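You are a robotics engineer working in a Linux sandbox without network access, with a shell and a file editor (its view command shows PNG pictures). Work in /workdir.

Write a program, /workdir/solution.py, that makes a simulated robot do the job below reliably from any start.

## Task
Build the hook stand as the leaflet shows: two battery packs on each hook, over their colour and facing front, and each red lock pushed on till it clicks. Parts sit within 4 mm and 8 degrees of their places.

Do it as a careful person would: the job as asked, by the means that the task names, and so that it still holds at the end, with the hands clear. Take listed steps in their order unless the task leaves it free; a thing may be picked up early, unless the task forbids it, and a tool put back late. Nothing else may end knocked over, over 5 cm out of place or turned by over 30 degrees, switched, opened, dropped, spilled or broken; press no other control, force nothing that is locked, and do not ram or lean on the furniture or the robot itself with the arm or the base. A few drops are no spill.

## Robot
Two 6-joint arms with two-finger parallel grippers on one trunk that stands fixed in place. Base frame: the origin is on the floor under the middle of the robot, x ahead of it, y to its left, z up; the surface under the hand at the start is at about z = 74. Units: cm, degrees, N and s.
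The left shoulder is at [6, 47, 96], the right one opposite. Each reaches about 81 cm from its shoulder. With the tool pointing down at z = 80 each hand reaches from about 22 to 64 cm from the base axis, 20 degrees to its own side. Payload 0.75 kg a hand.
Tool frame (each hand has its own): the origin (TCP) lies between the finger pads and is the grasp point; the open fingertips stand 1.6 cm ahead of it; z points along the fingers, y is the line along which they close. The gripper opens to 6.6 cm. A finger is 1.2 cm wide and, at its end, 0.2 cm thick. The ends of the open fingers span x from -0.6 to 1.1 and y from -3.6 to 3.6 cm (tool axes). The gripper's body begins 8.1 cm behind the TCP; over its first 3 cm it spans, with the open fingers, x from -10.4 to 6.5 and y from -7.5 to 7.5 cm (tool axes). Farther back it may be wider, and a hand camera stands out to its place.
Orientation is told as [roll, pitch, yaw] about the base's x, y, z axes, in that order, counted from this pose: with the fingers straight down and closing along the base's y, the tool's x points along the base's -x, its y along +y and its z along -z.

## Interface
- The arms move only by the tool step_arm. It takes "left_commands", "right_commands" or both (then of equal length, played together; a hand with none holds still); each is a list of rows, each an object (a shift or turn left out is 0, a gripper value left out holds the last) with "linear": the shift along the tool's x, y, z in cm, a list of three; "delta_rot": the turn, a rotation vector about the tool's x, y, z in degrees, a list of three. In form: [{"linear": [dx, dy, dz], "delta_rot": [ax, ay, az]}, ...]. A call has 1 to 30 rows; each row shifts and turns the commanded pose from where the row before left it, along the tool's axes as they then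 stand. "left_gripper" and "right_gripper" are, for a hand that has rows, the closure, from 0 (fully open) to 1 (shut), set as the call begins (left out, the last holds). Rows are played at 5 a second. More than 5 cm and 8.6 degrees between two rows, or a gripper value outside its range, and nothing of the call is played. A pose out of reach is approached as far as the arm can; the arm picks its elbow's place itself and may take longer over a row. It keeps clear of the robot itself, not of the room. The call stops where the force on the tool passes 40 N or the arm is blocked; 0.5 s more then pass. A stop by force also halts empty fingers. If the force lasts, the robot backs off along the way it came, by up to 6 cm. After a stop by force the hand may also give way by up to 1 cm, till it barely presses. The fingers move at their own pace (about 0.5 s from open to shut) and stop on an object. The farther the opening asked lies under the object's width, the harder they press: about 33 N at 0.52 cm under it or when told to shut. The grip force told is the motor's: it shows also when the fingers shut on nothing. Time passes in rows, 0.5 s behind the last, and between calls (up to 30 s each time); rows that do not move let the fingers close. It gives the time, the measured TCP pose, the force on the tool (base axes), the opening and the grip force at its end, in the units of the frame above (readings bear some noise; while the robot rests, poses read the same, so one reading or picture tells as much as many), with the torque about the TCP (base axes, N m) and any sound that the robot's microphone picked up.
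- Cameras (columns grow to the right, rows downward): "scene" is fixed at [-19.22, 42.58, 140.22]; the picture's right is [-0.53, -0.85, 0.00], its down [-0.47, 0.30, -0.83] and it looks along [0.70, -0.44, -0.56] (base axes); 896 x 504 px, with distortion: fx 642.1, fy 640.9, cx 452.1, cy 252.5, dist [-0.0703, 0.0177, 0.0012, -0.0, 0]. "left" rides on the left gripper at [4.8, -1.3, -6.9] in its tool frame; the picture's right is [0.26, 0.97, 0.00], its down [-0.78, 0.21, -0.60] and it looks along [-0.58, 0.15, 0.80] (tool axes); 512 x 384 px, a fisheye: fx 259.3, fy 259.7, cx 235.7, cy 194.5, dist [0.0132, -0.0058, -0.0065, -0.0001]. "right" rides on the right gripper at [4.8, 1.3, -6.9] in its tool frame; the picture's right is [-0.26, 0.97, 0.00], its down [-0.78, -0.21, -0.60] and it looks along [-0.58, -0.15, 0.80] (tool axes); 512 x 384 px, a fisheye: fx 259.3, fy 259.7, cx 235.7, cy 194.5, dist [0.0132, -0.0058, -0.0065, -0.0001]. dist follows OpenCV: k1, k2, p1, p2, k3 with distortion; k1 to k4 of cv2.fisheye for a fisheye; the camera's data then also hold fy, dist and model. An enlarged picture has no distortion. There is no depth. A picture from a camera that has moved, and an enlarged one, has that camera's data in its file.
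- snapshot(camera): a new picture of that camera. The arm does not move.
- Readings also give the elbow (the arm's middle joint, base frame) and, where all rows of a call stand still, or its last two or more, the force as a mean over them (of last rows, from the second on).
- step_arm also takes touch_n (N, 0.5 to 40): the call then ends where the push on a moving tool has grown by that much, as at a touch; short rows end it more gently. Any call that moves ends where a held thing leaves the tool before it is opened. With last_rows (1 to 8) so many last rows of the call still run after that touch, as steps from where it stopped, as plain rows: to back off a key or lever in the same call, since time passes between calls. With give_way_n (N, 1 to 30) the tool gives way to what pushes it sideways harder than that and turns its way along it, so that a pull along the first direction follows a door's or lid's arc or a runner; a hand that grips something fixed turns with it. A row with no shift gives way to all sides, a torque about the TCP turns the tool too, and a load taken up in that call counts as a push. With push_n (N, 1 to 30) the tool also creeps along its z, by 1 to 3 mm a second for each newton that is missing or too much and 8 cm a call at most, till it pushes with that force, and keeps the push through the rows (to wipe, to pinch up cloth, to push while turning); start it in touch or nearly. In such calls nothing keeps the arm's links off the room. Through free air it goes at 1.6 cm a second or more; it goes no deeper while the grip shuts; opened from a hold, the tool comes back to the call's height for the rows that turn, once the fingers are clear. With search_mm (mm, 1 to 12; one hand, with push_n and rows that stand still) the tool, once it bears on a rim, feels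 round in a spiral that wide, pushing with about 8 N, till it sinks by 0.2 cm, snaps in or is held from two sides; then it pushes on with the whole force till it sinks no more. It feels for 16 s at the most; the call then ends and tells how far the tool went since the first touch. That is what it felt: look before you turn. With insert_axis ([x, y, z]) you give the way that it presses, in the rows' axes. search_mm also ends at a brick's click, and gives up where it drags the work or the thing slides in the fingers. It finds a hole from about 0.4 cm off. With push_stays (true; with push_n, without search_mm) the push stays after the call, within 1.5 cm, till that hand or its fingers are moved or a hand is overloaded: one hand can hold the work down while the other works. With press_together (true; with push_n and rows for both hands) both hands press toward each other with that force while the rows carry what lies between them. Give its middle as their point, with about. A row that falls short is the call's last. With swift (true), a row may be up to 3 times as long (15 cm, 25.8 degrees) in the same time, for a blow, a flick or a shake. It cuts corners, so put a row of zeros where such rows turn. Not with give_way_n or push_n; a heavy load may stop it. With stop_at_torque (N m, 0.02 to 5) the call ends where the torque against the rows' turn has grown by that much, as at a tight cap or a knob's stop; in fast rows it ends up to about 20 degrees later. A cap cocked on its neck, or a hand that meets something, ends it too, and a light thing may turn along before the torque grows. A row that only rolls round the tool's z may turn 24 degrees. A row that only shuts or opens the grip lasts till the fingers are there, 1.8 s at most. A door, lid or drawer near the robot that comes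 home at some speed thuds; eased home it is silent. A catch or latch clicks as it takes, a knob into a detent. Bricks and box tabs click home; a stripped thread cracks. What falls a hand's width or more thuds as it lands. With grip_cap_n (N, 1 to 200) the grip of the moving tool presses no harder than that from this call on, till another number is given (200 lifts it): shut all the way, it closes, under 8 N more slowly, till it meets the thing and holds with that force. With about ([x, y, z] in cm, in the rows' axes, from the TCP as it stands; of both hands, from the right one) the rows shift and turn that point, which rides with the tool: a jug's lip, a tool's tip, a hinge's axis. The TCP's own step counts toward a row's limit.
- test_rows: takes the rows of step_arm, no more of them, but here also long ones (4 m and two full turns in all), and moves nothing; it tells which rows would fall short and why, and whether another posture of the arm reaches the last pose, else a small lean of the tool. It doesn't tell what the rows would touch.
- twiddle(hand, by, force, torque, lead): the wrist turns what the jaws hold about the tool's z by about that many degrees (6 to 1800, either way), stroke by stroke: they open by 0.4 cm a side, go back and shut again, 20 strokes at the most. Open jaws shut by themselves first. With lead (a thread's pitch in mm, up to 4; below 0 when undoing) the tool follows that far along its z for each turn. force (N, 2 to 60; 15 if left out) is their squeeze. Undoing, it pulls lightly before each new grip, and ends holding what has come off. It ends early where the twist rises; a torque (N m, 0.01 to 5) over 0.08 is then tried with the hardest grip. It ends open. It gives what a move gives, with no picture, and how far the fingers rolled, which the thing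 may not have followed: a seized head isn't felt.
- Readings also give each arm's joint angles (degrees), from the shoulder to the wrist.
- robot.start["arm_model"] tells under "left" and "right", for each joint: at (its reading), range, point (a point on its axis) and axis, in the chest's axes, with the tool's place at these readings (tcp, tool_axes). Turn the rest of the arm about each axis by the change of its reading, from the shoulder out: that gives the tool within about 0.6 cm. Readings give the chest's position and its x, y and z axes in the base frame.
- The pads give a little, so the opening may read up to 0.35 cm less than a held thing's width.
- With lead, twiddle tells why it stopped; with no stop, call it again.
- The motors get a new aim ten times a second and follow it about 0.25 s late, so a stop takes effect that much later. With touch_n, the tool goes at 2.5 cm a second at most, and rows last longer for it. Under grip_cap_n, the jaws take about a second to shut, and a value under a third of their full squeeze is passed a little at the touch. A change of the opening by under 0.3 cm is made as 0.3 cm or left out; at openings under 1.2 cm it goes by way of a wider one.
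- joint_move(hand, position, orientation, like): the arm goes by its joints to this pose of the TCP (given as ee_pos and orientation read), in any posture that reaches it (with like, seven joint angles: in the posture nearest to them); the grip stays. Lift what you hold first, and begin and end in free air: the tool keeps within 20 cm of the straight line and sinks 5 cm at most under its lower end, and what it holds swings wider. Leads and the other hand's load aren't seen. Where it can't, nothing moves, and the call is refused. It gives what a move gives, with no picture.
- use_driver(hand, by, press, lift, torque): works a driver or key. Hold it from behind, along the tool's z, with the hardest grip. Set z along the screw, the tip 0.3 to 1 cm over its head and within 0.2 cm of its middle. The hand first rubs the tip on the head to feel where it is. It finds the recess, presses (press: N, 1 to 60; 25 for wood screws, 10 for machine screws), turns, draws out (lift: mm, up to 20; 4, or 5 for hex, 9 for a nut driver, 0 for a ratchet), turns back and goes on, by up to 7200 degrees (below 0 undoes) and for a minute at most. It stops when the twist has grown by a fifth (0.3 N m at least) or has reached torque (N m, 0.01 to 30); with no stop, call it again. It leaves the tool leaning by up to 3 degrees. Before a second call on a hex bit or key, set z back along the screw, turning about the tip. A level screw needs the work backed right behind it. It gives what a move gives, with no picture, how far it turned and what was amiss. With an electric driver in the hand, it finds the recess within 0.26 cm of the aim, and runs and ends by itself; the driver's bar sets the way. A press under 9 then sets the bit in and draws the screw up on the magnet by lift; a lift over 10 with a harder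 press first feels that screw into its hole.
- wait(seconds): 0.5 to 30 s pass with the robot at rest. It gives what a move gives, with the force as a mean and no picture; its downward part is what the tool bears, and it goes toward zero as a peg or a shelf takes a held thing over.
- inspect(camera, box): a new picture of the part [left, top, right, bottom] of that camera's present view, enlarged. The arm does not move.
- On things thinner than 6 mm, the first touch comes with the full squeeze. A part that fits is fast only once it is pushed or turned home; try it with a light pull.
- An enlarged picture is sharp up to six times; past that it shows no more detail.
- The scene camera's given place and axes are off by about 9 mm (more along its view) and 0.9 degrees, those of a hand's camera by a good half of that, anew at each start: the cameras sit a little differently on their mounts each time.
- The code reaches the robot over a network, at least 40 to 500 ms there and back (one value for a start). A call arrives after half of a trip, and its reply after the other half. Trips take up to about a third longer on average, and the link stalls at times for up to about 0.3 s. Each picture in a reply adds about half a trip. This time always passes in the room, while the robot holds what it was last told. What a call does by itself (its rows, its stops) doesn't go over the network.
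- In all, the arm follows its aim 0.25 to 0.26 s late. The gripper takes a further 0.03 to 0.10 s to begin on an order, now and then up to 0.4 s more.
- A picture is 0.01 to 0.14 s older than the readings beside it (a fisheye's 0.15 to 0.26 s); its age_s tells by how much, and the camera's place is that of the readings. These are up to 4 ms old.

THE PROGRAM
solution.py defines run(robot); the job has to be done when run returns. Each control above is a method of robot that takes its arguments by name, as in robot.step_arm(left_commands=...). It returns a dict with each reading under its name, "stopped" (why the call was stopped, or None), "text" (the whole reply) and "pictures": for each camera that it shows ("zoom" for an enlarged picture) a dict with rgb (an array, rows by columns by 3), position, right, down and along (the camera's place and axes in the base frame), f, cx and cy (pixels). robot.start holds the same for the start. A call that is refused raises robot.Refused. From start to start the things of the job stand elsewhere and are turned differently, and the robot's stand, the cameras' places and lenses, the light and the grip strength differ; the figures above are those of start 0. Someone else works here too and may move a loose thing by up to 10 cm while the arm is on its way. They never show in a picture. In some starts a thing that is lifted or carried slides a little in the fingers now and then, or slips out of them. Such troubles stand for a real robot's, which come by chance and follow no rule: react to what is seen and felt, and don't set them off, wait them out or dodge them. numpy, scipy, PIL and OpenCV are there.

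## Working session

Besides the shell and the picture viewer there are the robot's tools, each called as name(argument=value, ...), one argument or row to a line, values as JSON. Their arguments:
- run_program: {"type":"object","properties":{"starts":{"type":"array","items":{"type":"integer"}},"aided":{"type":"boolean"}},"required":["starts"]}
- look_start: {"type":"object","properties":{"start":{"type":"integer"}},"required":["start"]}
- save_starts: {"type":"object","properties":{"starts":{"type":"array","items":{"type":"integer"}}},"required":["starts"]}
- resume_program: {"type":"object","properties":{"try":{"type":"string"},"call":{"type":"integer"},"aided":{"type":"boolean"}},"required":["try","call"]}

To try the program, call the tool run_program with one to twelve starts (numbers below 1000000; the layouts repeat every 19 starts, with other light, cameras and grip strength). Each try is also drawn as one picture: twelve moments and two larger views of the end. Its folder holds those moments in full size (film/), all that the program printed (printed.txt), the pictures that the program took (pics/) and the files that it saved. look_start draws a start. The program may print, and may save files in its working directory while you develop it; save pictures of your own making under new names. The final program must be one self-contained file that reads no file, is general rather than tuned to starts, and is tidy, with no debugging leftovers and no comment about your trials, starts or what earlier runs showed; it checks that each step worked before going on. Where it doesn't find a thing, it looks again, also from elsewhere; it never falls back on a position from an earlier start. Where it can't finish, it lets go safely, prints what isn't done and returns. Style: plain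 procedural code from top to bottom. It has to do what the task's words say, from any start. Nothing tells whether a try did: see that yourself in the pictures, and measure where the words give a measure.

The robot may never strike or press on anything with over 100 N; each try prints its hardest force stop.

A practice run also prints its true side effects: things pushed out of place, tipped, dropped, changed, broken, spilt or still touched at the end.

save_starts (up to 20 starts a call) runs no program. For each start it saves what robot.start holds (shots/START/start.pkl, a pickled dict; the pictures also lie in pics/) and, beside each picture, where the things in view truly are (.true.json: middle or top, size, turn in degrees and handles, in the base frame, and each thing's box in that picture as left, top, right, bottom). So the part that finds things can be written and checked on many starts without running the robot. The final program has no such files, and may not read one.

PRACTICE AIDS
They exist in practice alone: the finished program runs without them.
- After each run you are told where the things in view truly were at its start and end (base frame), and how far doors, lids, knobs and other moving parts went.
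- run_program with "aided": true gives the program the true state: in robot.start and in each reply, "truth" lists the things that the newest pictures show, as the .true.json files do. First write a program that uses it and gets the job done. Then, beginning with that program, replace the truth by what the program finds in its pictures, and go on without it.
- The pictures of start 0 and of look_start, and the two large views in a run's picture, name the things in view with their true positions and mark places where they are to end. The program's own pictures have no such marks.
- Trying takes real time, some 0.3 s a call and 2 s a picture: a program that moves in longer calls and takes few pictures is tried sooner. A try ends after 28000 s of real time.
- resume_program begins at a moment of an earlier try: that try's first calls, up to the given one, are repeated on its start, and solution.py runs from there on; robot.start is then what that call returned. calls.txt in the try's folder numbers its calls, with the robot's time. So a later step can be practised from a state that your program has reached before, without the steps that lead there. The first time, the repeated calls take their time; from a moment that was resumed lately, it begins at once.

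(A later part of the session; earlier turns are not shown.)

```bash
cd /workdir/src; cat f_fit.py h_run.py
```

```text
# ---------------------------------------------------------------- mounting parts

# For each kind of part: the points that must be in place, the axes across its way in, the step of that way at
# which it has entered, what to photograph (from its place), and its play there or how it settles when let go.
MOUNTING = {
    'bar': ([(0, -16, 0), (0, 16, 0)], [0, 1], 2, box(span(1), span(17), (0, 7)), (0.05, 0.7, 0.1, 0.04, 0.07, 0.03)),
    'hook': ([(0, -1.2, -2), (0, 1.2, -2)], [0, 1], 4, box((-6, 3), span(4), (-3, 5)), (0.3, 0.5, 1.2, 0.02, 0.08, 0.03)),
    'pack': ([(0, 0, HOLE_MIDDLE)], [1, 2], 2, box((-6.5, 4), span(5), (-3, 7)), (2, 3, 3, 0.15, 0.1, 0.1)),
    'lock': ([(1, 0, 0)], [1, 2], 2, box((-3, 5), span(3.5), span(3.5)), (2, 2, 2, 0.1, 0.1, 0.1))}


def steps_of_job():
    """For each part, in the leaflet's order: what it is mounted on, and its pose there."""
    hooks = ['hook %d' % (k + 1) for k in range(4)]
    steps = {'crossbar': ('stand', pose((0, 0, BAR_SEAT)))}
    steps.update({hook: ('crossbar', pose((0, y, NOTCH_FLOOR))) for hook, y in zip(hooks, LABELS.values())})
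    for turn, x in ((1, -3.05), (2, -5.45)):
        steps.update({'%s pack %d' % (colour, turn): (hook, PEG @ pose((x, 0, -HANG_POINT))) for hook, colour in zip(hooks, LABELS)})
    steps.update({hook.replace('hook', 'lock'): (hook, PEG @ pose((PEG_TIP + 0.08, 0, 0))) for hook in hooks})
    return steps


STEPS = steps_of_job()


def kind_of(w, name):
    return w['nodes'][name]['kind']['name']


def way_in(w, name):
    """A part's poses, in its base's frame, from clear of its place, by the mouth, to home."""
    goal = STEPS[name][1]
    tip, up = PEG_TIP - goal[0, 3], HANG_POINT - HOLE_MIDDLE
    return goal @ pose({
        'bar': [(0, 0, 3.6), (0, 0, 2.5), (0, 0, 1.3), (0, 0, -0.1)],
        'hook': [(-0.3, 0, 3.6), (-0.3, 0, 2.7), (-0.3, 0, 2.05), (0.1, 0, 2.05), (0, 0, 1), (0, 0, -0.1)],
        'pack': [(tip - 1.5, 0, up), (tip - 0.45, 0, up), (tip + 1, 0, up), (0, 0, up), (0, 0, 0.08)],
        'lock': [(-2.6, 0, 0), (-1.5, 0, 0), (-0.4, 0, 0), (0, 0, 0)]}[kind_of(w, name)])


def distance_from_home(w, name):
    """How far the part's key points and middle are from their places; 20 degrees count as 1 cm."""
    (base, goal), node = STEPS[name], w['nodes'][name]
    points = MOUNTING[kind_of(w, name)][0] + [node['shape']['points'].mean(0)]
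    goals = goal @ node['kind']['symmetries']
    turns = norm(twist(inv(goals) @ where(w, name, base))[:, :3] * [len(goals) < 3, 1, 1], axis=1)
    return min(max(norm(misses(w, name, base, G, points), axis=1).max(), turn / 20) for G, turn in zip(goals, turns))


def is_placed(w, name):
    node = w['nodes'][name]
    allowed = 0.6 if kind_of(w, name) == 'lock' and not node.get('clicked') else 0.33
    return node['parent'] == STEPS[name][0] and not node.get('lost') and distance_from_home(w, name) < allowed


def is_done(w, name):
    return is_placed(w, name) and (kind_of(w, name) != 'lock' or w['nodes'][name].get('clicked', False))


def seat(w, name):
    """A bar or hook that is about in its place is taken to sit there, within its play."""
    if name in STEPS and kind_of(w, name) in ('bar', 'hook') and distance_from_home(w, name) < 0.5:
        put(w, name, *STEPS[name], MOUNTING[kind_of(w, name)][4])


def watch(w, name):
    """Posts the free hand where it sees the held part meet its base; returns the cameras to use."""
    hand, base = w['nodes'][name]['parent'], STEPS[name][0]
    keys, way = np.array(MOUNTING[kind_of(w, name)][0], float), way_in(w, name)
    points = np.vstack([points_of(w, name, base), carry(where(w, base) @ way[1], keys)])
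    near = [norm(points[:, None] - carry(T, keys), axis=2).min(1) < 2 for T in (where(w, name), where(w, base) @ way[2])]
    points = points[near[0] | near[1]]
    unlike = [view_of(w, hand, points), 0.8 * view_of(w, 'scene', points)]
    unlike += [np.array([0, 1, 0]), np.array([0, 0, 1])] if kind_of(w, name) == 'bar' else []
    last = tool_for(w, name, base, way[-1])
    busy = [body for T in (last, backed_off(last)) for body in gripper_bodies(hand, T, opening_for(w['nodes'][hand]['grasp']))]
    return (hand, OTHER[hand], 'scene') if aim_camera(w, OTHER[hand], points, unlike, busy) else (hand, 'scene')


def check(w, name, eyes, slid=0.0):
    """Looks at a held part together with its base."""
    base, goal = STEPS[name]
    may_have_slid(w, name, slid)
    confirm(w, eyes, name, base, points=carry(where(w, base) @ goal, MOUNTING[kind_of(w, name)][3]))


def enter(w, name, eyes):
    """Lines the held part up with the mouth of its place and moves it in a little way."""
    hand, base, way = w['nodes'][name]['parent'], STEPS[name][0], way_in(w, name)
    keys, across, inside = MOUNTING[kind_of(w, name)][:3]
    either_way = w['nodes'][name].get('either way round')
    for _ in range(2 if either_way else 4):
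        settle(w, hand, tool_for(w, name, base, way[0]), within=0.3)
        for _ in range(2):
            check(w, name, eyes)
            for _ in range(4):
                off = np.abs(misses(w, name, base, way[1], keys)).max(0)
                if off[across].max() < 0.1 and off.max() < 0.25:
                    break
                go_straight(w, hand, tool_for(w, name, base, way[1]), step=0.7, pace=1.0)
        for stop in way[2:inside + 1]:
            ease(w, hand, tool_for(w, name, base, stop))
        check(w, name, eyes, 1.0)
        print('entered', misses(w, name, base, way[inside], keys).ravel())
        if np.abs(misses(w, name, base, way[inside], keys)).max() < 0.4:
            return
    if either_way:
        rename_frame(w, name, spin('z', 180))
    raise Setback('the %s does not go onto the %s' % (name, base))


def mount(w, name):
    """Takes a part to its place on its base, by sight and by touch, and checks that it stays there."""
    base, kind, way = STEPS[name][0], kind_of(w, name), way_in(w, name)
    keys, _, inside, _, settling = MOUNTING[kind]
    on_base = w['nodes'][name]['parent'] == base
    if on_base:
        _, hand, grasp = grasps_in_place(w, name, where(w, base) @ way[-2:])[0]
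        rest(w, OTHER[hand])
        grip(w, hand, name, grasp)
    else:
        hand = fetch(w, name, where(w, base) @ way)
        rest(w, OTHER[hand])
        travel(w, hand, tool_for(w, name, base, way[0] @ inv(way[1]) @ way[0]))
    seat(w, base)
    eyes = watch(w, name)
    try:
        check(w, name, eyes, 1.0)
        if not on_base:
            enter(w, name, eyes)
        for stop in way[-2:-1] if on_base else way[inside + 1:-1]:
            ease(w, hand, tool_for(w, name, base, stop))
            check(w, name, eyes, 0.5)
        for _ in range(3):
            ease(w, hand, tool_for(w, name, base, way[-1]))
            check(w, name, eyes, 0.5)
            print('placed', twist(inv(STEPS[name][1]) @ where(w, name, base)))
            off = np.abs(misses(w, name, base, way[-1], keys)).max()
            if off < 0.25:
                break
        if off > 0.5:
            raise Setback('the %s does not go home' % name)
    except Setback:
        if still_holds(w, hand) and on_base:
            let_go(w, hand, name, base)
        elif still_holds(w, hand):
            outside, mouth = (where(w, base) @ way[:2])[:, :3, 3]
            out = unit(outside - mouth)
            ease(w, hand, pose(out * max((outside - where(w, name)[:3, 3]) @ out, 0)) @ where(w, hand))
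        raise
    press(w, hand, where(w, hand), (0, 0, 0))
    let_go(w, hand, name, base)
    loosen(w, name, settling, keys[0] if kind == 'pack' else (0, 0, 0))
    seat(w, name)
    support = look(w, eyes, name, base) or 0
    print('final', twist(inv(STEPS[name][1]) @ where(w, name, base)), '%.2f' % support)
    if support < 0.6 or not is_placed(w, name):
        raise Setback('the %s does not sit right' % name)


# ---------------------------------------------------------------- clicking the locks

def posture_bodies(hand, q, width):
    _, elbow, tool = arm_frames(hand, q)
    return gripper_bodies(hand, tool, width) + [(hand, LINK, elbow)]


def stand_holds(w, hand, y):
    """Costs and postures (touching, above) for pressing the stand's foot down with shut fingers, near this y of it."""
    choices = box(np.arange(-15, 16, 3), np.arange(-90, 91, 22.5), (15, 30, 45), np.arange(0, 360, 45))
    tools = (where(w, 'stand') @ pose(np.outer(choices[:, 0], (0, 1, 0)) + [-10.0, 0, 0.6]) @ spin('z', choices[:, 1])
             @ spin('y', -choices[:, 2]) @ DOWN @ spin('z', choices[:, 3]) @ pose((-0.35, 0, -1.6)))
    q = inverse(hand, pose(np.outer((0, 3.0), (0, 0, 1))) @ tools[:, None])
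    costs = strain(q).max(1) + (np.abs(choices[:, 0] - y) / 6) ** 1.5 + choices[:, 2] / 90
    q, costs = q[np.isfinite(costs)], costs[np.isfinite(costs)]
    points, margin = hand_points(hand, 0)
    behind = points[:, 2] < -1
    room = arm_room(hand, q.reshape(-1, 6), points[behind][::3], margin[behind][::3], fixtures(w)).reshape(-1, 2).min(1)
    costs = costs + 3 * (1 - room).clip(0)
    best = [k for k in np.argsort(costs) if room[k] > 0.4][:150]
    return costs[best], q[best]


def plan_click(w, name):
    """The pushing hand, its grasp, and the postures of the other hand, which holds the stand."""
    lock, best = where(w, name), (np.inf, None)
    holds = {hand: stand_holds(w, OTHER[hand], where(w, name, 'stand')[1, 3]) for hand in SIDE}
    for cost, hand, grasp in grasps_in_place(w, name, lock @ pose([(0.4, 0, 0)])):
        cost += (max(abs(lock[1, 3] - SIDE[hand] * SHOULDER[1]) - 42, 0) / 5) ** 2
        costs, q = holds[hand]
        if len(costs) and cost + costs[0] < best[0]:
            pusher = postures(hand, grasp['tool'], lock[None])
            scene = scenery([body for p in pusher for body in posture_bodies(hand, p, opening_for(grasp))])
            points, margin = hand_points(OTHER[hand], 0)
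            room = arm_room(OTHER[hand], q[:, 0], points[::3], margin[::3], scene)
            total = np.where(room > 0.7, cost + costs + 2 * (2 - room), np.inf)
            if total.min() < best[0]:
                best = total.min(), (hand, grasp, q[total.argmin()])
    if best[1] is None:
        raise Setback('the hands have no room to push the %s' % name)
    print('click plan %.1f' % best[0], name, desc([(*best[1][:2], None)]), 'dy %.0f' % abs(lock[1, 3] - SIDE[best[1][0]] * 47), 'hold', carry(inv(where(w, 'stand')) @ forward(OTHER[best[1][0]], best[1][2][0]), np.array([(0.35, 0, 1.6)]))[0].round(0), forward(OTHER[best[1][0]], best[1][2][0])[:3, 2].round(1))
    return best[1]


def click_home(w, name):
    """Pushes a lock that is on its peg, harder and harder till it snaps, while the other hand holds the stand."""
    hand, grasp, (touching, above) = plan_click(w, name)
    helper, base = OTHER[hand], STEPS[name][0]
    rest(w, hand)
    set_grip(w, helper, 0)
    travel(w, helper, above)
    go_straight(w, helper, forward(helper, touching), step=0.7, pace=0.8, free=False)
    grip(w, hand, name, grasp)
    spot, start, along = where(w, helper), where(w, hand), where(w, base)[:3, 0]
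    press(w, helper, spot, (0, 0, -12))
    press(w, helper, pose((spot - where(w, helper))[:3, 3] * [1, 1, -1]) @ spot, (0, 0, -28))
    w['heard'], gone = '', 0
    try:
        for force in np.arange(8, 31, 2.5):
            press(w, hand, pose(gone * along) @ start, force * along)
            gone = (where(w, hand) - start)[:3, 3] @ along
            print('   push', force, np.array(DBG['last'][hand + '_mean force']), (where(w, hand) - start)[:3, 3], np.array(DBG['last'][helper + '_mean force']), (where(w, helper) - spot)[:3, 3])
            if 'snap' in w['heard'] or gone > 1.2:
                break
    finally:
        w['nodes'][name]['clicked'] = 'snap' in w['heard']
        for arm in (hand, helper):
            press(w, arm, where(w, arm), (0, 0, 0))
        let_go(w, hand, name, base)
        go_straight(w, helper, pose((0, 0, 3)) @ where(w, helper), step=1.0)
        loosen(w, 'stand', (0, 0, 0.7, 0.2, 0.2, 0))
        loosen(w, name, MOUNTING['lock'][4])
    confirm(w, (hand, 'scene'), name, base)
    print('clicked', twist(inv(STEPS[name][1]) @ where(w, name, base)), twist(where(w, 'stand', 'kit')))
    rest(w, hand)
    rest(w, helper)
    if not is_done(w, name):
        raise Setback('the %s has not clicked' % name)


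# ---------------------------------------------------------------- the job

TRIES = 10


def withdraw(w, hand):
    """Draws a hand out of a tight place the way that gives it most room, and puts it to rest."""
    arm, load = w['nodes'][hand], held_by(w, hand)
    if arm.get('shut') and not load:
        set_grip(w, hand, min(arm['width'] + 1.7, FULL_OPENING))
    T, scene, body = where(w, hand), obstacles(w, hand, [load]), hand_points(hand, arm['width'])
    if not load and arm_room(hand, joints(w, hand)[None], *body, scene)[0] < 1:
        goals = [backed_off(T), pose((0, 0, 4)) @ T, pose((-4, 0, 0)) @ T, pose((-3, 0, 3)) @ T]
        paths = [inverse(hand, blend(T, goal, 1.0)) for goal in goals]
        rooms = [arm_room(hand, q, *body, scene).mean() if reachable(q, -2).all() else -np.inf for q in paths]
        go_straight(w, hand, goals[np.argmax(rooms)], step=1.0)
    rest(w, hand)


def free_hands(w):
    """Notes what has slipped out of the fingers and takes both hands out of the way."""
    for hand in SIDE:
        load = held_by(w, hand)
        if load and not still_holds(w, hand):
            attach(w, load, 'kit')
            w['nodes'][load].update({'lost': True, 'either way round': kind_of(w, load) == 'lock'})
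    for hand in sorted(SIDE, key=lambda hand: bool(held_by(w, hand))):
        withdraw(w, hand)


def take_stock(w, name):
    """After a setback: makes sure of what the part is to be mounted on, and finds the part itself anew."""
    free_hands(w)
    bases = [STEPS[name][0]]
    while bases[0] in STEPS:
        bases.insert(0, STEPS[bases[0]][0])
    for base in bases:
        if is_lost(w, base) or (look(w, ['scene'], base) or 1) < 0.6:
            search(w, base)
    search(w, name)


def next_step(w):
    return next((name for name in STEPS if not is_done(w, name)), None)


def do_step(w, name):
    for hand in SIDE:
        if held_by(w, hand) not in (None, name):
            put_down(w, hand)
    for other in STEPS:
        if is_lost(w, other):
            search(w, other)
    if not is_placed(w, name):
        mount(w, name)
    if not is_done(w, name):
        click_home(w, name)


def review(w):
    """Looks over the finished stand; what is not seen in its place counts as lost."""
    for names in (list(STEPS)[k::4] for k in range(1, 5)):
        points = points_of(w, *names)
        hand = 'left' if points[:, 1].mean() > 0 else 'right'
        rest(w, OTHER[hand])
        eyes = ['scene'] + [hand] * aim_camera(w, hand, points, [np.array([1, 0, 0]), np.array([0, 0, 1])])
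        support = observe(w, [take_picture(w, eye, points) for eye in eyes])
        print('review', [(name, round(support.get(name, -1), 2), round(distance_from_home(w, name), 2)) for name in names])
        for name in names:
            w['nodes'][name]['lost'] = support.get(name, 1) < 0.5


def build(w):
    """Works through the steps, going back to any that has come undone; returns why it had to stop, if it had to."""
    setbacks, doubtful, reviews = dict.fromkeys(STEPS, 0), None, 0
    while True:
        name = doubtful or next_step(w)
        try:
            if doubtful:
                take_stock(w, doubtful)
                doubtful = None
            elif name:
                do_step(w, name)
                checkpoint(w, name)
                reviews = -abs(reviews)
            elif -3 < reviews <= 0:
                reviews = 1 - reviews
                review(w)
            else:
                return None
        except Setback as setback:
            print('SETBACK', setback, stamp(), [w['nodes'][h]['width'] for h in SIDE]); checkpoint(w, 'setback %s' % name)
            if name:
                doubtful, setbacks[name] = name, setbacks[name] + 1 + 2 * ('nowhere' in str(setback))
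                if setbacks[name] >= TRIES:
                    return setback


def clear_hands(w):
    for _ in range(3):
        try:
            free_hands(w)
            for hand in SIDE:
                if held_by(w, hand):
                    put_down(w, hand)
                    rest(w, hand)
            return
        except Setback as setback:
            print(setback)


def run(robot):
    w = start_world(Spy(robot))
    try:
        survey(w)
        checkpoint(w, 'survey')
        trouble = build(w)
    except Setback as setback:
        trouble = setback
    clear_hands(w)
    left = [name for name in STEPS if not is_done(w, name)]
    say('Not done: %s (%s).' % (', '.join(left), trouble) if left else 'The hook stand is built.', stamp())
```

```bash
cd /workdir/src; cat g_search.py mk.sh
```

```text
# ---------------------------------------------------------------- searching for a thing

PATCHES = box((-20, 1), np.arange(-44, 45, 22), 0)
GROUNDS = [MATERIALS.index(material) for material in ('table', 'board', 'dark')]


def compare_with_ground(picture, camera, scene, material):
    """Two maps of a picture: the depth of the known things, and each pixel's strangeness.

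    That is 1 where the pixel shows this material instead of the ground, -1 where it shows the ground, else about 0.
    """
    height, width = picture['image'].shape[:2]
    grid = box(np.linspace(3, height - 4, height // 7), np.linspace(3, width - 4, width // 7))[:, ::-1]
    depth, hit = cast(scene, camera[:3, 3], np.c_[(grid - picture['centre']) / picture['f'], np.ones(len(grid))] @ camera[:3, :3].T)

    def all_over(cells):
        cells = cv2.erode(cells.reshape(height // 7, -1).astype(np.uint8), np.ones((2, 2)))
        return cv2.resize(cells.astype(np.float32), (width, height)) > 0.9

    expected = np.where(hit < 0, VAGUE, scene['material'][hit])
    colour, strange = tint(cv2.GaussianBlur(picture['image'], (0, 0), 1.0)), np.zeros((height, width), np.float32)
    unsure = all_over(np.isin(expected, [VAGUE, *GROUNDS]) & np.isin(scene['owner'][hit], ('kit', 'stand')))
    least = np.ones((height, width), np.float32)
    for ground in GROUNDS:
        bare = all_over(expected == ground)
        if bare.sum() > 1500:
            some = colour[bare][::5]
            off = norm(some - TINTS[ground], axis=1)
            usual = np.median(some[off <= np.percentile(off, 70)], axis=0)
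            change = colour - usual
            change[..., 2] *= np.where(change[..., 2] < 0, 0.3, 1)
            scatter = 0.02 + np.minimum(np.median(np.abs(change[bare][::5]), axis=0), 0.03)
            differs = ((norm(change / scatter, axis=2) - 2) / 2.5).clip(0, 1)
            agrees = (0.7 + unit(change) @ unit((TINTS[material] - TINTS[ground]) * [1, 1, 0.5])).clip(0, 1)
            value = differs * (1 + agrees) - 1
            strange[bare], least, unsure = value[bare], np.minimum(least, value), unsure & ~bare
    strange[unsure] = 0.5 * least[unsure]
    depth = cv2.resize(np.minimum(depth, 500).reshape(height // 7, -1).astype(np.float32), (width, height))
    return {'depth': depth, 'strange': strange}


def search_views(w, name, points, unlike=()):
    """Views of these points from the scene camera and from a hand: (picture, camera's pose, known bodies) each."""
    eyes = ['scene']
    for hand in sorted(SIDE, key=lambda hand: -SIDE[hand] * points[:, 1].mean()):
        if not held_by(w, hand) and len(eyes) == 1:
            if not held_by(w, OTHER[hand]):
                rest(w, OTHER[hand])
            overview = w['nodes'][name]['parent'] not in SIDE
            eyes += [hand] * aim_camera(w, hand, points, unlike, overview=overview)
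    eyes += [hand for hand in SIDE if held_by(w, hand) == name]
    pictures = [take_picture(w, eye, points) for eye in eyes]
    observe(w, pictures)
    bodies, material = all_bodies(w), w['nodes'][name]['shape']['material'][0]
    cameras = [where(w, picture['camera']) for picture in pictures]
    return [(dict(picture, **compare_with_ground(picture, camera, scenery(bodies), material)), camera, bodies)
            for picture, camera in zip(pictures, cameras)]


def shaken(poses, middle, angle, shift, random):
    """The poses, each turned and shifted at random about a point of the thing."""
    size = random.uniform(0.2, 1.5, (len(poses), 1)) * random.normal(size=(len(poses), 6))
    return poses @ pose(middle) @ untwist(size * np.r_[np.broadcast_to(angle, 3), shift, shift, shift]) @ pose(-middle)


def lying_poses(shape, last, view, random, count=6000):
    """Poses in which a shape lies on the board, about as it last was or on any side, and covers a strange pixel."""
    picture, camera, _ = view
    rests, areas = resting_turns(shape)
    tumbled = spin('z', random.uniform(0, 360, count)) @ rests[random.choice(len(rests), count, p=areas ** 0.5 / (areas ** 0.5).sum())]
    upright = pose((0, 0, -carry(last, shape['points'])[:, 2].min())) @ last
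    turns = np.concatenate([tumbled, spin('z', random.normal(0, 15, count // 3)) @ upright])
    anchors = carry(turns, random.choice(shape['points'], len(turns))[:, None])[:, 0]
    weight = picture['strange'].ravel().astype(float).clip(1e-6) ** 3
    at = np.unravel_index(random.choice(len(weight), len(turns), p=weight / weight.sum()), picture['strange'].shape)
    rays = np.c_[(np.c_[at[1], at[0]] - picture['centre']) / picture['f'], np.ones(len(turns))] @ camera[:3, :3].T
    spots = camera[:3, 3] + rays * ((BOARD_TOP + anchors[:, 2] - camera[2, 3]) / np.minimum(rays[:, 2], -0.05))[:, None]
    return pose(spots - anchors) @ turns


def inner_points(shape, random, count=80):
    """Points spread through the parts of a shape that have its own colour."""
    low, high = shape['corners'].min(1), shape['corners'].max(1)
    areas = np.sort(high - low)[:, 1:].prod(1) * (shape['material'] != VAGUE)
    solid = random.choice(len(areas), 2 * count, p=areas / areas.sum())
    points = random.uniform(low[solid], high[solid])
    return points[(np.einsum('npk,nk->np', shape['planes'][solid, :, :3], points) + shape['planes'][solid, :, 3]).max(1) < 0][:count]


def strangeness_at(view, image, points):
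    """A map's values at sets of points (base frame); zero at those that are hidden or outside the picture."""
    picture, camera, _ = view
    points = carry(inv(camera), points)
    at = project(picture, points)
    seen = ((at > 0) & (at < image.shape[::-1])).all(2) & (points[..., 2] < pixels(picture['depth'], at) + 1.5)
    return pixels(image, at) * seen


def guess_poses(w, name, views, last):
    """Scores and poses, best first, in which the thing would explain the strange pixels of the views."""
    shape, random = w['nodes'][name]['shape'], np.random.default_rng(0)
    points, middle = inner_points(shape, random), shape['points'].mean(0)
    radius, area_form = norm(points - middle, axis=1).max(), inv(np.cov(points.T))
    area_form /= np.linalg.eigvalsh(area_form).max()      # gives the square of the share of its area that is seen
    maps = []
    for picture, camera, _ in views:
        small = cv2.resize(picture['strange'].clip(0), None, fx=0.125, fy=0.125, interpolation=cv2.INTER_AREA)
        around = cv2.GaussianBlur(small, (0, 0), 0.125 * min(radius, 5) * picture['f'] / norm((last - camera)[:3, 3]))
        lonely = (1 - 1.3 * cv2.resize(around, picture['strange'].shape[::-1])).clip(0)
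        maps.append(cv2.GaussianBlur(picture['strange'] * np.where(picture['strange'] > 0, lonely, 0.6).astype(np.float32), (0, 0), 1.5))
    poses = [last[None], shaken(np.tile(last, (1500, 1, 1)), middle, 25, 1.5, random)]
    if w['nodes'][name]['parent'] not in SIDE:
        poses += [lying_poses(shape, last, view, random) for view in views]
    poses = np.concatenate(poses)
    arms = np.sqrt(np.var(points, axis=0).sum() - np.var(points, axis=0))
    for step in (1.0, 1.0, 0.8, 0.6, 0.5, 0.4, 0.3, 0.2, 0.1):
        score = np.zeros(len(poses))
        for view, image in zip(views, maps):
            covered = np.concatenate([strangeness_at(view, image, carry(some, points)).mean(1) for some in np.array_split(poses, 4)])
            sight = unit((inv(poses) @ view[1])[:, :3, 3])
            score += covered * (((sight @ area_form) * sight).sum(1) + 0.05) ** 0.35
        centres = carry(poses, middle[None])[:, 0]
        score -= 0.5 * (BOARD_TOP - 0.9 - carry(poses, points)[..., 2].min(1)).clip(0)
        order = np.argsort(-score)
        niche = np.round(np.c_[centres / 3, poses[:, :3, :2].reshape(-1, 6) / 0.7])[order]
        best = order[np.sort(np.unique(niche, axis=0, return_index=True)[1])][:150]
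        score, kept = score[best], poses[best]
        angles = step * np.minimum(np.degrees(0.5 / arms), 20)
        poses = np.concatenate([kept, shaken(np.repeat(kept, 20, 0), middle, angles, step * 0.6, random)])
    return score, kept


def plausibility(w, name, T):
    """Near 1 if a loose thing at this pose rests on something; less if it floats, sinks in or stands on its head."""
    node = w['nodes'][name]
    if node['parent'] in SIDE:
        return 1
    gap = clearance(fixtures(w), carry(T, node['shape']['points'])[None])[0]
    return (0.5 + 0.5 / (1 + (gap / 0.4) ** 2)) * (0.3 if name == 'crossbar' and T[2, 2] < -0.7 else 1)


def fit_anew(w, name, views, starts):
    """Fits the thing to the views from each starting pose; returns the best merit, support and pose."""
    shape, best = w['nodes'][name]['shape'], (0, 0, None)
    spread, inner = np.var(shape['points'], axis=0), inner_points(shape, np.random.default_rng(0), 300)
    turns = np.minimum(np.degrees(0.4 / np.sqrt(spread.sum() - spread)), 10)
    slack = covariance({'T': np.eye(4)}, np.r_[turns, 0.4, 0.4, 0.4], shape['points'].mean(0))
    prior = np.kron(np.ones((len(views), len(views))) + 0.02 * np.eye(len(views)), slack)
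    for T in starts:
        result = fit([(picture, camera, [(name, shape, T)], bodies) for picture, camera, bodies in views], prior, search=2.0)
        if result:
            T = T @ untwist(result['twist'].mean(0))
            values = np.hstack([strangeness_at(view, view[0]['strange'], carry(T, inner)[None]) for view in views])
            evidence = values.sum() / (np.abs(values).sum() + 10)
            merit = (result['support'] - 0.5) * result['points'] ** 0.5 * (1 + evidence) / 2 * plausibility(w, name, T)
            if merit > best[0] and evidence > -0.1:
                best = merit, result['support'], T, evidence
    return best


def shows_barcode(name, T, views):
    """Whether the pack at this pose has the white band of its back on the side that is taken for its front."""
    votes = 0
    for picture, camera, bodies in views:
        facing = unit((T - camera)[:3, 3]) @ T[:3, 0]
        band, card = (carry(T, box(-0.125 * np.sign(facing), y, z)) for y, z in
                      ((np.linspace(-2, 2, 25), np.linspace(1.9, 2.5, 5)), ((-2.4, -2, -1.6, 1.6, 2, 2.4), (3.7, 4, 4.3))))
        at = [project(picture, carry(inv(camera), points))[None] for points in (band, card)]
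        colours = [tint(pixels(picture['image'], some))[0, :, :2] @ TINTS[MATERIALS.index(name.split()[0]), :2] for some in at]
        in_view = ((at[0] > 0) & (at[0] < picture['image'].shape[1::-1])).all() and share_seen(scenery(bodies), camera[:3, 3], band) > 0.8
        votes += in_view * facing * abs(facing) * np.clip(0.35 - colours[0].mean() / max(np.median(colours[1]), 0.05), -0.3, 0.3)
    return votes > 0


def identify(w, name, views, last):
    """The thing's pose in the views, or None if nothing there has its outline."""
    shape = w['nodes'][name]['shape']
    middle = (shape['points'].min(0) + shape['points'].max(0)) / 2
    flips = pose(middle) @ np.concatenate([spin('x', (0, 90, 180, 270)), spin('y', (180,)), spin('z', (90, 180))]) @ pose(-middle)
    found = fit_anew(w, name, views, [last, *guess_poses(w, name, views, last)[1][:10]])
    if found[1] < 0.5:
        return None
    merit, support, T, strange = max(found, fit_anew(w, name, views, found[2] @ flips), key=lambda entry: entry[0])
    print('   identify', name, '%.1f %.2f' % found[:2], '%.1f %.2f ev %.2f' % (merit, support, strange), twist(inv(where(w, 'kit')) @ T))
    if support < 0.72:
        return None
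    if 'pack' in name and shows_barcode(name, T, views):
        return T @ spin('z', 180)
    if 'lock' in name and T[:3, 0] @ last[:3, 0] < 0:
        return T @ spin('z', 180)
    return T


def holder_of(w, name):
    """What a thing that has been found rests on: its base if it is on the peg or in the seat there, else the kit."""
    if name not in STEPS or is_lost(w, STEPS[name][0]):
        return 'kit'
    base, kind = STEPS[name][0], kind_of(w, name)
    x, y, z = carry(inv(PEG) @ where(w, name, base), np.array(MOUNTING[kind][0], float))[0]
    on_base = PEG_TIP - 0.1 < x < 0 and np.hypot(y, z) < 0.9 if kind in ('pack', 'lock') else distance_from_home(w, name) < 0.5
    return base if on_base else 'kit'


def search(w, name):
    """Finds a thing anew, patch by patch outward from where it last was, and on a second round from other sides."""
    node = w['nodes'][name]
    node['lost'], last, held = True, where(w, name), node['parent'] in SIDE
    corners = box(span(13), span(13), (0, 4))
    places = carry(where(w, 'kit'), PATCHES)
    places = [last[:3, 3] * [1, 1, 0] + [0, 0, BOARD_TOP], *places[np.argsort(norm(places - last[:3, 3], axis=1))]]
    patches = [points_of(w, name)] if held else [np.vstack([corners + places[0], points_of(w, name)])] + [corners + p for p in places[1:]]
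    seen_from = [[] for _ in patches]
    for k in list(range(len(patches))) * 2:
        views = search_views(w, name, patches[k], seen_from[k])
        seen_from[k].append(unit(patches[k].mean(0) - views[-1][1][:3, 3]))
        score, poses = guess_poses(w, name, views, last)
        candidates = [last] if k == 0 and fit_anew(w, name, views, [last])[1] > 0.65 else []
        for T in poses[score > 0.22]:
            if len(candidates) < 2 and all(norm((T - other)[:3, 3]) > 10 for other in candidates):
                candidates.append(T)
        print('   patch', k, len(views), '%.2f' % score[0], twist(inv(where(w, 'kit')) @ poses[0]), len(candidates), stamp())
        for T in candidates:
            around = carry(T, node['shape']['points'])
            closer = search_views(w, name, np.vstack([around + 2, around - 2]), seen_from[k][-1:])
            T = identify(w, name, closer + views[1:], T if norm((T - last)[:3, 3]) > 3 else last)
            if T is not None:
                parent = node['parent'] if held else 'kit'
                put(w, name, parent, inv(where(w, parent)) @ T, (2, 2, 2, 0.15, 0.15, 0.15))
                node['lost'] = False
                measure(w, [view[0] for view in closer], [name])
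                attach(w, name, parent if held else holder_of(w, name))
                return
    raise Setback('the %s is nowhere to be seen' % name)
#!/bin/bash
# mk.sh [extra files]: practice build
cd /workdir/src; cat a_base.py b_vision.py c_motion.py d_job.py e_steps.py f_fit.py g_search.py h_run.py "$@" > ../solution.py; python -m py_compile ../solution.py
```

```bash
cd /workdir/src; cat dbg.py mock.py x_f.py; cat /tmp/t18.py /tmp/t17.py
```

```text
# ================================================================ practice harness
import pickle, time, os, sys
np.set_printoptions(precision=2, suppress=True, linewidth=200)
DBG = {'calls': 0, 'pic': 0, 'log': [], 't0': time.time(), 'wait': 0.0, 'truth': None, 'clock': 0}


say = print


def print(*a):
    if os.path.basename(sys.argv[0]) in ('view.py', 'refine.py') or sys.argv[0].startswith('/tmp/t'): say(*a)
    else:
        with open('log.txt', 'a') as f: say(*a, file=f)


class Spy:
    def __init__(s, robot):
        s.robot = robot; s.start = robot.start; s.Refused = robot.Refused

    def __getattr__(s, name):
        def call(**kw):
            t = time.time()
            try:
                r = getattr(s.robot, name)(**kw)
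            finally:
                DBG['calls'] += 1; DBG['wait'] += time.time() - t
            if r.get('truth'): DBG['truth'] = r['truth']
            DBG['clock'] = r.get('clock', DBG['clock']); DBG['last'] = r
            odd = [l for l in r.get('text', '').split('\n') if l.strip() and not l.startswith(('clock', 'left_', 'right_', 'chest', 'right joints', 'left joints', 'stops so far'))]
            if odd and name != 'inspect' or r.get('stopped'): print('   [call %d %s]' % (DBG['calls'], name), odd)
            return r
        return call


def stamp(): return '[c%d p%d %.0fs cpu%.0f]' % (DBG['calls'], DBG['pic'], time.time() - DBG['t0'], time.time() - DBG['t0'] - DBG['wait'])


def bare(w):
    nodes = {n: {k: (v['name'] if k == 'kind' else v) for k, v in node.items() if k not in ('shape', 'lens')} for n, node in w['nodes'].items()}
    return pickle.loads(pickle.dumps(dict({k: v for k, v in w.items() if k != 'robot'}, nodes=nodes)))


def restore(w, saved):
    for k, v in saved.items():
        if k != 'nodes': w[k] = v
    for n, node in saved['nodes'].items():
        w['nodes'][n].pop('lost', None); w['nodes'][n].update({k: v for k, v in node.items() if k != 'kind'})


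def checkpoint(w, tag):
    pickle.dump((DBG['calls'], DBG['pic'], bare(w), {n: v['lens'] for n, v in w['nodes'].items() if 'lens' in v}, tag), open('ck_%04d.pkl' % DBG['calls'], 'wb')); print('==', tag, stamp())
    pickle.dump(DBG['events'], open('events.pkl', 'wb'))
    if not os.path.exists('start.pkl'): pickle.dump({k: v for k, v in w['robot'].start.items()}, open('start.pkl', 'wb'))


_take_picture, _measure = take_picture, measure


def take_picture(w, eye, points=None):
    picture = _take_picture(w, eye, points); DBG['pic'] += 1; picture['n'] = DBG['pic']
    zoom = DBG['last']['pictures']['zoom']
    small = {k: v for k, v in picture.items() if k != 'image'}; small['jpg'] = cv2.imencode('.jpg', zoom['rgb'], [1, 95, cv2.IMWRITE_JPEG_SAMPLING_FACTOR, cv2.IMWRITE_JPEG_SAMPLING_FACTOR_444])[1]
    state = bare(w); state['P'] = state['P'].astype(np.float64)
    os.makedirs('st', exist_ok=True); pickle.dump((small, state, DBG['calls'], DBG['truth']), open('st/%03d.pkl' % DBG['pic'], 'wb'))
    return picture


def measure(w, pictures, names, *a, **k):
    r = _measure(w, pictures, names, *a, **k)
    if r and 'jumped' in r: print('   jump', names[0], 'p%s' % pictures[0].get('n'), r['twist'][0], '%.2f' % r['support'])
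    if r: DBG['log'].append('%s%s %d %.2f (%.1f,%.2f,s%.0f)' % (names[0].replace(' pack ', '').replace(' ', ''), '+' * (len(names) > 1) + '!JUMP' * ('jumped' in r), r['points'], r['support'], norm(r['twist'][0, :3]), norm(r['twist'][0, 3:]), r['surprise']))
    return r


_observe = observe


def observe(w, pictures, *a, **k):
    s = _observe(w, pictures, *a, **k)
    if 'robot' in w and isinstance(w['robot'], Spy):
        open('fits.txt', 'a').write('p%s %s: %s\n' % (pictures[0].get('n'), ''.join(p['camera'][0] for p in pictures), '; '.join(DBG['log']))); DBG['log'].clear()
    return s


DBG['events'], DBG['depth'] = [], 0


def recorded(name):
    inner = globals()[name]

    def slim(v):
        if isinstance(v, list) and v and isinstance(v[0], dict) and 'image' in v[0]: return ('pictures', [p['n'] for p in v])
        if isinstance(v, dict) and 'left_ee_pos' in v: return {k: x for k, x in v.items() if k not in ('pictures', 'truth', 'text')}
        return v

    def outer(w, *a, **k):
        if not DBG['depth'] and isinstance(w.get('robot'), Spy): DBG['events'].append((name, pickle.loads(pickle.dumps([slim(v) for v in a])), k))
        DBG['depth'] += 1
        try:
            return inner(w, *a, **k)
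        finally:
            DBG['depth'] -= 1
    globals()[name] = outer


for _name in ('take_readings', 'loosen', 'put', 'attach', 'rename_frame', 'observe', 'measure', 'clamp', 'seat', 'may_have_slid'): recorded(_name)


_play = play
DBG['plays'] = []


def play(w, hand, path, *a, **k):
    arm = w['nodes'][hand]; before = arm['q'].copy(); aim0 = inverse(hand, arm['aim']); zero = arm['zero'].copy()
    r = _play(w, hand, path, *a, **k)
    DBG['plays'].append(dict(hand=hand, call=DBG['calls'], before=before, aim0=aim0, aim=inverse(hand, arm['aim']), path=np.array(path) - zero, after=arm['q'].copy(), free=k.get('free', True), load=held_by(w, hand), force=r[hand + '_contact_force']))
    if len(DBG['plays']) % 5 == 0: pickle.dump(DBG['plays'], open('plays.pkl', 'wb'))
    return r


def resumed(robot, path):
    class Fake: start = pickle.load(open('/workdir/shots/0/start.pkl', 'rb'))
    w = start_world(Fake); DBG['calls'], DBG['pic'], state, lenses, tag = pickle.load(open(path, 'rb')); restore(w, state)
    for n, lens in lenses.items(): w['nodes'][n]['lens'] = lens
    w['robot'] = Spy(robot); take_readings(w, robot.start)
    return w, tag


_plan = plan


def desc(chain):
    if chain is None: return 'NONE'
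    o = []
    for h, g, m in chain:
        o.append('%s pt%s z%s y%s' % (h[0], g['point'].round(1).tolist(), g['tool'][:3, 2].round(1).tolist(), np.abs(g['tool'][:3, 1]).round(1).tolist()) + ('' if m is None else ' @%s' % m[:3, 3].round().tolist()))
    return ' > '.join(o).replace('.0', '').replace(', ', ',').replace('-0,', '0,').replace('-0]', '0]')


def plan(w, name, *a, **k):
    r = _plan(w, name, *a, **k); print('plan', name, '%.1f' % r[0], desc(r[1]), 'width %.2f%s' % (w['nodes'][r[1][0][0]]['width'], ' DARING %.1f' % r[1][0][1]['risk'] if 'risk' in r[1][0][1] else '') if r[1] else '', stamp()); return r


KN = {'bar': 'notched crossbar', 'hook': 'display hook', 'pack': 'battery pack', 'lock': 'stop lock'}
_search = search


def search(w, name):
    print('search', name, stamp()); _search(w, name)
    node = w['nodes'][name]; P = node['shape']['points']; T = where(w, name); est = carry(T, ((P.min(0) + P.max(0)) / 2)[None])[0]
    c = [t for t in DBG['truth'] or [] if 'kind' in node and t['name'] == KN[node['kind']['name']]]
    t = min(c, key=lambda t: norm(est - t['centre'])) if c else None
    print('found', name, 'on', node['parent'], 'at', est, 'x', T[:3, 0].round(1), 'z', T[:3, 2].round(1), t and ('err', est - t['centre'], t.get('yaw'), t.get('tilt')), stamp())
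"""mock.py LAYOUT [events]: smoke test of solution.py on a kinematic mock (run in a scratch dir). events: drop:NAME nudge:NAME slide:NAME gone:NAME"""
import sys, os, pickle, shutil, numpy as np, cv2
L=int(sys.argv[1]); EV=[e.replace('_',' ').split(':') for e in sys.argv[2:]]
d='/workdir/runs/mock_start%d'%L; shutil.rmtree(d,ignore_errors=True); os.makedirs(d); os.chdir(d)
G={'__name__':'sol'}; exec(compile(open('/workdir/solution.py').read(),'/workdir/solution.py','exec'),G); globals().update({k:v for k,v in G.items() if k not in('__name__','print','sys')})
XY={0:(35.8,-5),1:(35.8,10),2:(40.8,0),3:(40.8,-5),4:(35.8,0),5:(40.8,5),6:(35.8,0),7:(35.8,5),8:(40.8,-10),9:(30.8,0),10:(40.8,10),11:(30.8,-5),12:(30.8,-5),13:(40.8,-5),14:(30.8,-10),15:(30.8,5),16:(40.8,0),17:(30.8,0),18:(45.8,5)}
BAR={1:(35.8,4.4,0),3:(38.7,-15.8,3),4:(31.7,-14.9,7),6:(31.7,-12.1,-9),7:(33.3,-.2,-4),10:(37.6,2.3,5),18:(41.6,-3.5,-7),9:(61.3,-9.4,1),8:(33.5,-18.5,-11),13:(33.4,3.1,-10)}
rng=np.random.default_rng(L); COL=np.array(list(COLOURS.values()),np.float32)
class Mock:
    class Refused(Exception): pass
    def __init__(s):
        s.start=pickle.load(open('/workdir/shots/%d/start.pkl'%L,'rb')); s.w=w=start_world(s); N=w['nodes']; x,y=XY[L]; N['kit']['T']=pose((x+20,y,74.8)); s.heard=''
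        if L in BAR:
            bx,by,a=BAR[L]; T=pose((bx,by,74.0 if L==9 else 74.8),(0,0,a))
            if L in(8,13): T=pose((bx,by,74.8),(0,0,a))@pose(turn=(0,90,0))@pose((0,0,-1.55))
            N['crossbar']['T']=inv(N['kit']['T'])@T
        s.aim={h:N[h]['tool'] for h in SIDE}
    def reply(s,stopped=None):
        r={'stopped':stopped,'text':'','heard':s.heard}; s.heard=''
        for h in SIDE:
            a=s.w['nodes'][h]; T=a['tool']; r.update({h+'_ee_pos':T[:3,3].tolist(),h+'_orientation':Rotation.from_matrix(T[:3,:3]@TOOL_DOWN).as_euler('xyz',degrees=True).tolist(),h+'_gripper_width':a['width'],h+'_joint angles':np.insert(a['q'],2,0),h+'_mean force':[0,0,0],h+'_contact_force':[0,0,0]})
        return r
    def move(s,h,T):
        s.aim[h]=T; q=inverse(h,T); a=s.w['nodes'][h]; q=q+SAG*gravity_torque(h,q); e=q-a['q']; band=DEAD_BAND+.07*np.abs(gravity_torque(h,q)); a['q']=a['q']+np.sign(e)*np.maximum(np.abs(e)-band,0); a['tool']=forward(h,a['q'])
    def joint_move(s,hand,position,orientation,like):
        s.move(hand,tool_reading({hand+'_ee_pos':position,hand+'_orientation':orientation},hand)); return s.reply()
    def set(s,n,parent,T): s.w['nodes'][n].update(T=inv(where(s.w,parent))@T,parent=parent)
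    def fall(s,n,keep=False):
        w=s.w; T=where(w,n); sh=w['nodes'][n]['shape']; R,A=resting_turns(sh); sc=scenery(thing_bodies(w,[n]))
        for k in range(500):
            p=where(w,n,'kit')[:3,3]*[1,1,0]+np.r_[rng.normal(size=2)*(2+k/20),0]; p[0]=max(p[0],-21)
            O=pose((0,0,-carry(T,sh['points'])[:,2].min()))@pose(-T[:3,3]*[1,1,0])@T if keep else spin('z',rng.uniform(0,360))@R[rng.choice(len(A),p=A/A.sum())]
            for z in (0,.6):
                C=where(w,'kit')@pose(p+[0,0,z])@O; c=clearance(sc,carry(pose((0,0,.1))@C,sh['points'])[None])[0]
                if 0.05<c<.15: s.set(n,'kit',C); return
    def event(s,kind,n):
        if [kind,n] in EV: EV.remove([kind,n]); print('EVENT',kind,n); return True
    def step_arm(s,**k):
        h='left' if 'left_commands' in k else 'right'; w=s.w; a=w['nodes'][h]; rows=k[h+'_commands']; assert 0<len(rows)<=30; load=held_by(w,h)
        if h+'_gripper' in k:
            op=6.6*(1-k[h+'_gripper']); a['width']=op
            if load and op>0.1:
                base,goal=STEPS[load]; s.set(load,base,where(w,load))
                if distance_from_home(w,load)<.5: w['nodes'][load]['T']=goal
                else: s.fall(load,True)
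            elif op<.1:
                T=where(w,h)
                for n in list(STEPS)[::-1]:
                    sc=scenery([b for b in thing_bodies(w) if b[0]==n]); P=box((0,.35,.7),0,np.linspace(.4,1.55,12)); t=[]
                    for sg in(1,-1):
                        eye=carry(T,np.array([(.35,sg*300,1.)]))[0]; t.append(np.min(cast(sc,eye,(carry(T,P)-eye)/300)[0]))
                    if np.isfinite(t[0]) and max(abs(300-t[0]),abs(300-t[1]))<3.4:
                        a['width']=600-t[0]-t[1]-.05; s.set(n,h,T@pose((0,-(t[1]-t[0])/2,0))@inv(T)@where(w,n)); break
        for i,r in enumerate(rows):
            lin,rot=r.get('linear',(0,0,0)),r.get('delta_rot',(0,0,0)); assert norm(lin)<=5 and norm(rot)<=8.6
            s.move(h,s.aim[h]@pose(lin,rot)); load=held_by(w,h)
            if load and i==5 and norm(lin)>1.5:
                if s.event('slide',load): w['nodes'][load]['T']=pose((.35,0,1),(0,35,0))@pose((-.35,0,-1))@w['nodes'][load]['T']
                if s.event('drop',load): s.fall(load); a['width']=0; return s.reply('the held thing left the tool')
                if s.event('gone',load): s.set(load,'kit',pose((0,0,0))); a['width']=0; return s.reply('the held thing left the tool')
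            if i==3 and not load:
                for kind,n in list(EV):
                    if kind=='nudge' and norm((where(w,n)-where(w,h))[:3,3])<(22 if n=='stand' else 12) and (n!='stand' or w['nodes']['hook 1']['parent']=='crossbar') and s.event(kind,n):
                        if n=='stand': w['nodes'][n]['T']=pose((-5,2,0),(0,0,8))@w['nodes'][n]['T']
                        else: s.fall(n,True)
        if any(r for r in rows):
            pts=carry(where(w,h),hand_points(h,a['width'])[0]); c=clearance(scenery(thing_bodies(w,[load])),pts[None])[0]
            if c<-.3: print('TOUCH',h,round(c,2),G.get('DBG',{}).get('calls'))
        return s.reply()
    def inspect(s,camera,box):
        lens=s.start['pictures'][camera]; assert box[2]>box[0] and box[3]>box[1],box
        B=np.array([(box[0],(box[1]+box[3])/2),(box[2],(box[1]+box[3])/2),((box[0]+box[2])/2,box[1]),((box[0]+box[2])/2,box[3])]); n=(B-[lens['cx'],lens['cy']])/lens['f']
        if camera!='scene': r=norm(n,axis=1,keepdims=True)+1e-9; n=n/r*np.tan(r.clip(0,1.13))
        W,H=(896,506) if camera=='scene' else (512,512); f=min(W/np.ptp(n[:,0]),H/np.ptp(n[:,1])); c=np.array([W,H])/2-f*(n.min(0)+n.max(0))/2
        cam=where(s.w,camera+' camera'); Z=np.full((H,W),np.inf,np.float32); im=np.full((H,W,3),.35,np.float32); u=((np.arange(W)-c[0])/f).astype(np.float32); v=((np.arange(H)-c[1])/f).astype(np.float32)
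        for name,sh,T in all_bodies(s.w):
            M=inv(cam)@T; PL=(sh['planes']@inv(M)).astype(np.float32)
            for k,C in enumerate(carry(M,sh['corners'])):
                if C[:,2].max()<.5: continue
                lo,hi=np.zeros(2,int),np.array([W,H])
                if C[:,2].min()>.3: p=C[:,:2]/C[:,2:]*f+c; lo,hi=np.clip(p.min(0),0,hi).astype(int),np.clip(p.max(0)+2,0,hi).astype(int)
                if (hi<=lo).any(): continue
                sl=np.s_[lo[1]:hi[1],lo[0]:hi[0]]; en=np.zeros(Z[sl].shape,np.float32); lv=en+1e9; shade=en.copy()
                for p in np.unique(PL[k],axis=0):
                    sp=p[0]*u[None,lo[0]:hi[0]]+p[1]*v[lo[1]:hi[1],None]+p[2]+1e-9; t=-p[3]/sp; m=(sp<0)&(t>en); en[m]=t[m]; shade[m]=.8+.2*(cam[:3,:3]@p[:3])@(-.4,.3,.85); lv=np.where(sp>0,np.minimum(lv,t),lv)
                m=(en>0)&(en<lv)&(en<Z[sl]); Z[sl][m]=en[m]; col=COL[sh['material'][k]]
                if name in SIDE: col=COL[MATERIALS.index('black')]
                if 'pack' in name: col=COL[sh['material'][0]]
                im[sl][m]=shade[m][:,None]*col
                if 'pack' in name and k==0:
                    X=carry(inv(M),np.stack(np.broadcast_arrays(u[None,lo[0]:hi[0]]*en,v[lo[1]:hi[1],None]*en,en),-1)); im[sl][m&(X[...,0]>.12)&(abs(X[...,1])<2.3)&(abs(X[...,2]-2.2)<.6)]=.7
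        im=cv2.GaussianBlur(im,(0,0),.7)+rng.normal(0,.005,im.shape)
        r=s.reply(); r['pictures']={'zoom':{'rgb':(im.clip(0,1)*255).astype(np.uint8),'f':f,'cx':c[0]+.25,'cy':c[1]+.25}}; return r
m=Mock()
def press(w,hand,T,force):
    if force[0]>15: w['heard']+='snap'
    return G['play'](w,hand,[inverse(hand,T)],free=False)
G['press']=press
G['run'](m)
print('truly off:',[n for n in STEPS if m.w['nodes'][n]['parent']!=STEPS[n][0]][:3],'unused',EV)


_send_rows = send_rows
DROP = set()


def send_rows(w, hand, rows, **options):
    load = held_by(w, hand)
    if load in DROP and sum(norm(r.get('linear', 0)) for r in rows) > 18:
        DROP.remove(load); k = max(int(len(rows) * DBG['rng'].uniform(0.15, 0.7)), 1)
        _send_rows(w, hand, rows[:k], **options)
        print('DROP', load, where(w, load, 'kit')[:3, 3], stamp())
        w['robot'].step_arm(**{hand + '_commands': [{}] * 3, hand + '_gripper': 0.0})
        set_grip(w, hand, 0); reset_aim(w, hand)
        raise Setback('dropped')
    return _send_rows(w, hand, rows, **options)


def run(robot):
    w = start_world(Spy(robot)); survey(w); checkpoint(w, 'survey')
    DBG['rng'] = np.random.default_rng(int(abs(robot.start['left_ee_pos'][0]) * 100))
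    names = ['crossbar', 'hook 1', 'hook 2', 'hook 3', 'teal pack 1', 'orange pack 1', 'purple pack 1', 'lock 1', 'lock 2', 'lock 3']
    DROP.update(['hook 2', 'hook 3', 'teal pack 1', 'purple pack 1', 'lock 2', 'lock 3'])
    failed = []
    for name in names:
        if STEPS[name][0] in failed: failed.append(name); continue
        doubt = False
        for attempt in range(5):
            try:
                if doubt: take_stock(w, name)
                doubt = False
                if is_lost(w, name): search(w, name)
                if not is_placed(w, name): mount(w, name)
                if not is_done(w, name): click_home(w, name)
                checkpoint(w, name); break
            except Setback as e:
                print('SETBACK', e, stamp(), [w['nodes'][h]['width'] for h in SIDE]); checkpoint(w, 'setback ' + name); doubt = True
                if 'nowhere' in str(e): break
        if not is_done(w, name): failed.append(name); clear_hands(w)
    clear_hands(w); say('failed', failed, stamp())
import sys; sys.path.insert(0,'/workdir/src')
from view import *
run,a,b=sys.argv[1],int(sys.argv[2]),int(sys.argv[3])
ev=pickle.load(open('/workdir/runs/%s/events.pkl'%run,'rb'))
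R=[e[1][0] for e in ev if e[0]=='take_readings']
np.set_printoptions(precision=2,suppress=True,linewidth=220)
q0=None
for p in pickle.load(open('/workdir/runs/%s/plays.pkl'%run,'rb')):
    if a<=p['call']<=b:
        h=p['hand']; q=p['after']; r=[r for r in R if np.allclose(r[h+'_contact_force'],p['force']) and h+'_mean force' in r]
        r=r[0] if r else None
        T=forward(h,q); S=screws(h,q); F=np.array(p['force']); M=np.array(r[h+'_moment']) if r else np.zeros(3)
        tau=np.degrees(0.01)*(-F@T[:3,:3])@S[3:]+(-M@T[:3,:3])@S[:3]
        if q0 is None: q0=q; say('q',q,'G',gravity_torque(h,q))
        say(p['call'],h[0],'dq',q-q0,'lead',p['aim']-q+SAG*gravity_torque(h,q),'tau',tau,'F',F,'M',M)
import sys; sys.path.insert(0,'/workdir/src')
from view import *
run=sys.argv[1]; name=sys.argv[2]; key=KN[name.split()[-2] if 'pack' in name else {'crossbar':'bar'}.get(name,name.split()[0])]
for n in map(int,sys.argv[3:]):
    w,pic=load(run,n); node=w['nodes'][name]; P=node['shape']['points']; c=carry(where(w,name),((P.min(0)+P.max(0))/2)[None])[0]
    ts=[t for t in pic['truth'] or [] if t['name']==key]; t=min(ts,key=lambda t:norm(np.array(t['centre'])-c)) if ts else {}
    base,goal=STEPS[name]
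    say(n,pic['camera'][0],'c%d'%pic['calls'],node['parent'],'est',c.round(2),'rel',twist(inv(goal)@where(w,name,base)).round(2),'| true',t.get('centre'),t.get('yaw'),t.get('tilt'),t.get('foot_top_z'))
```

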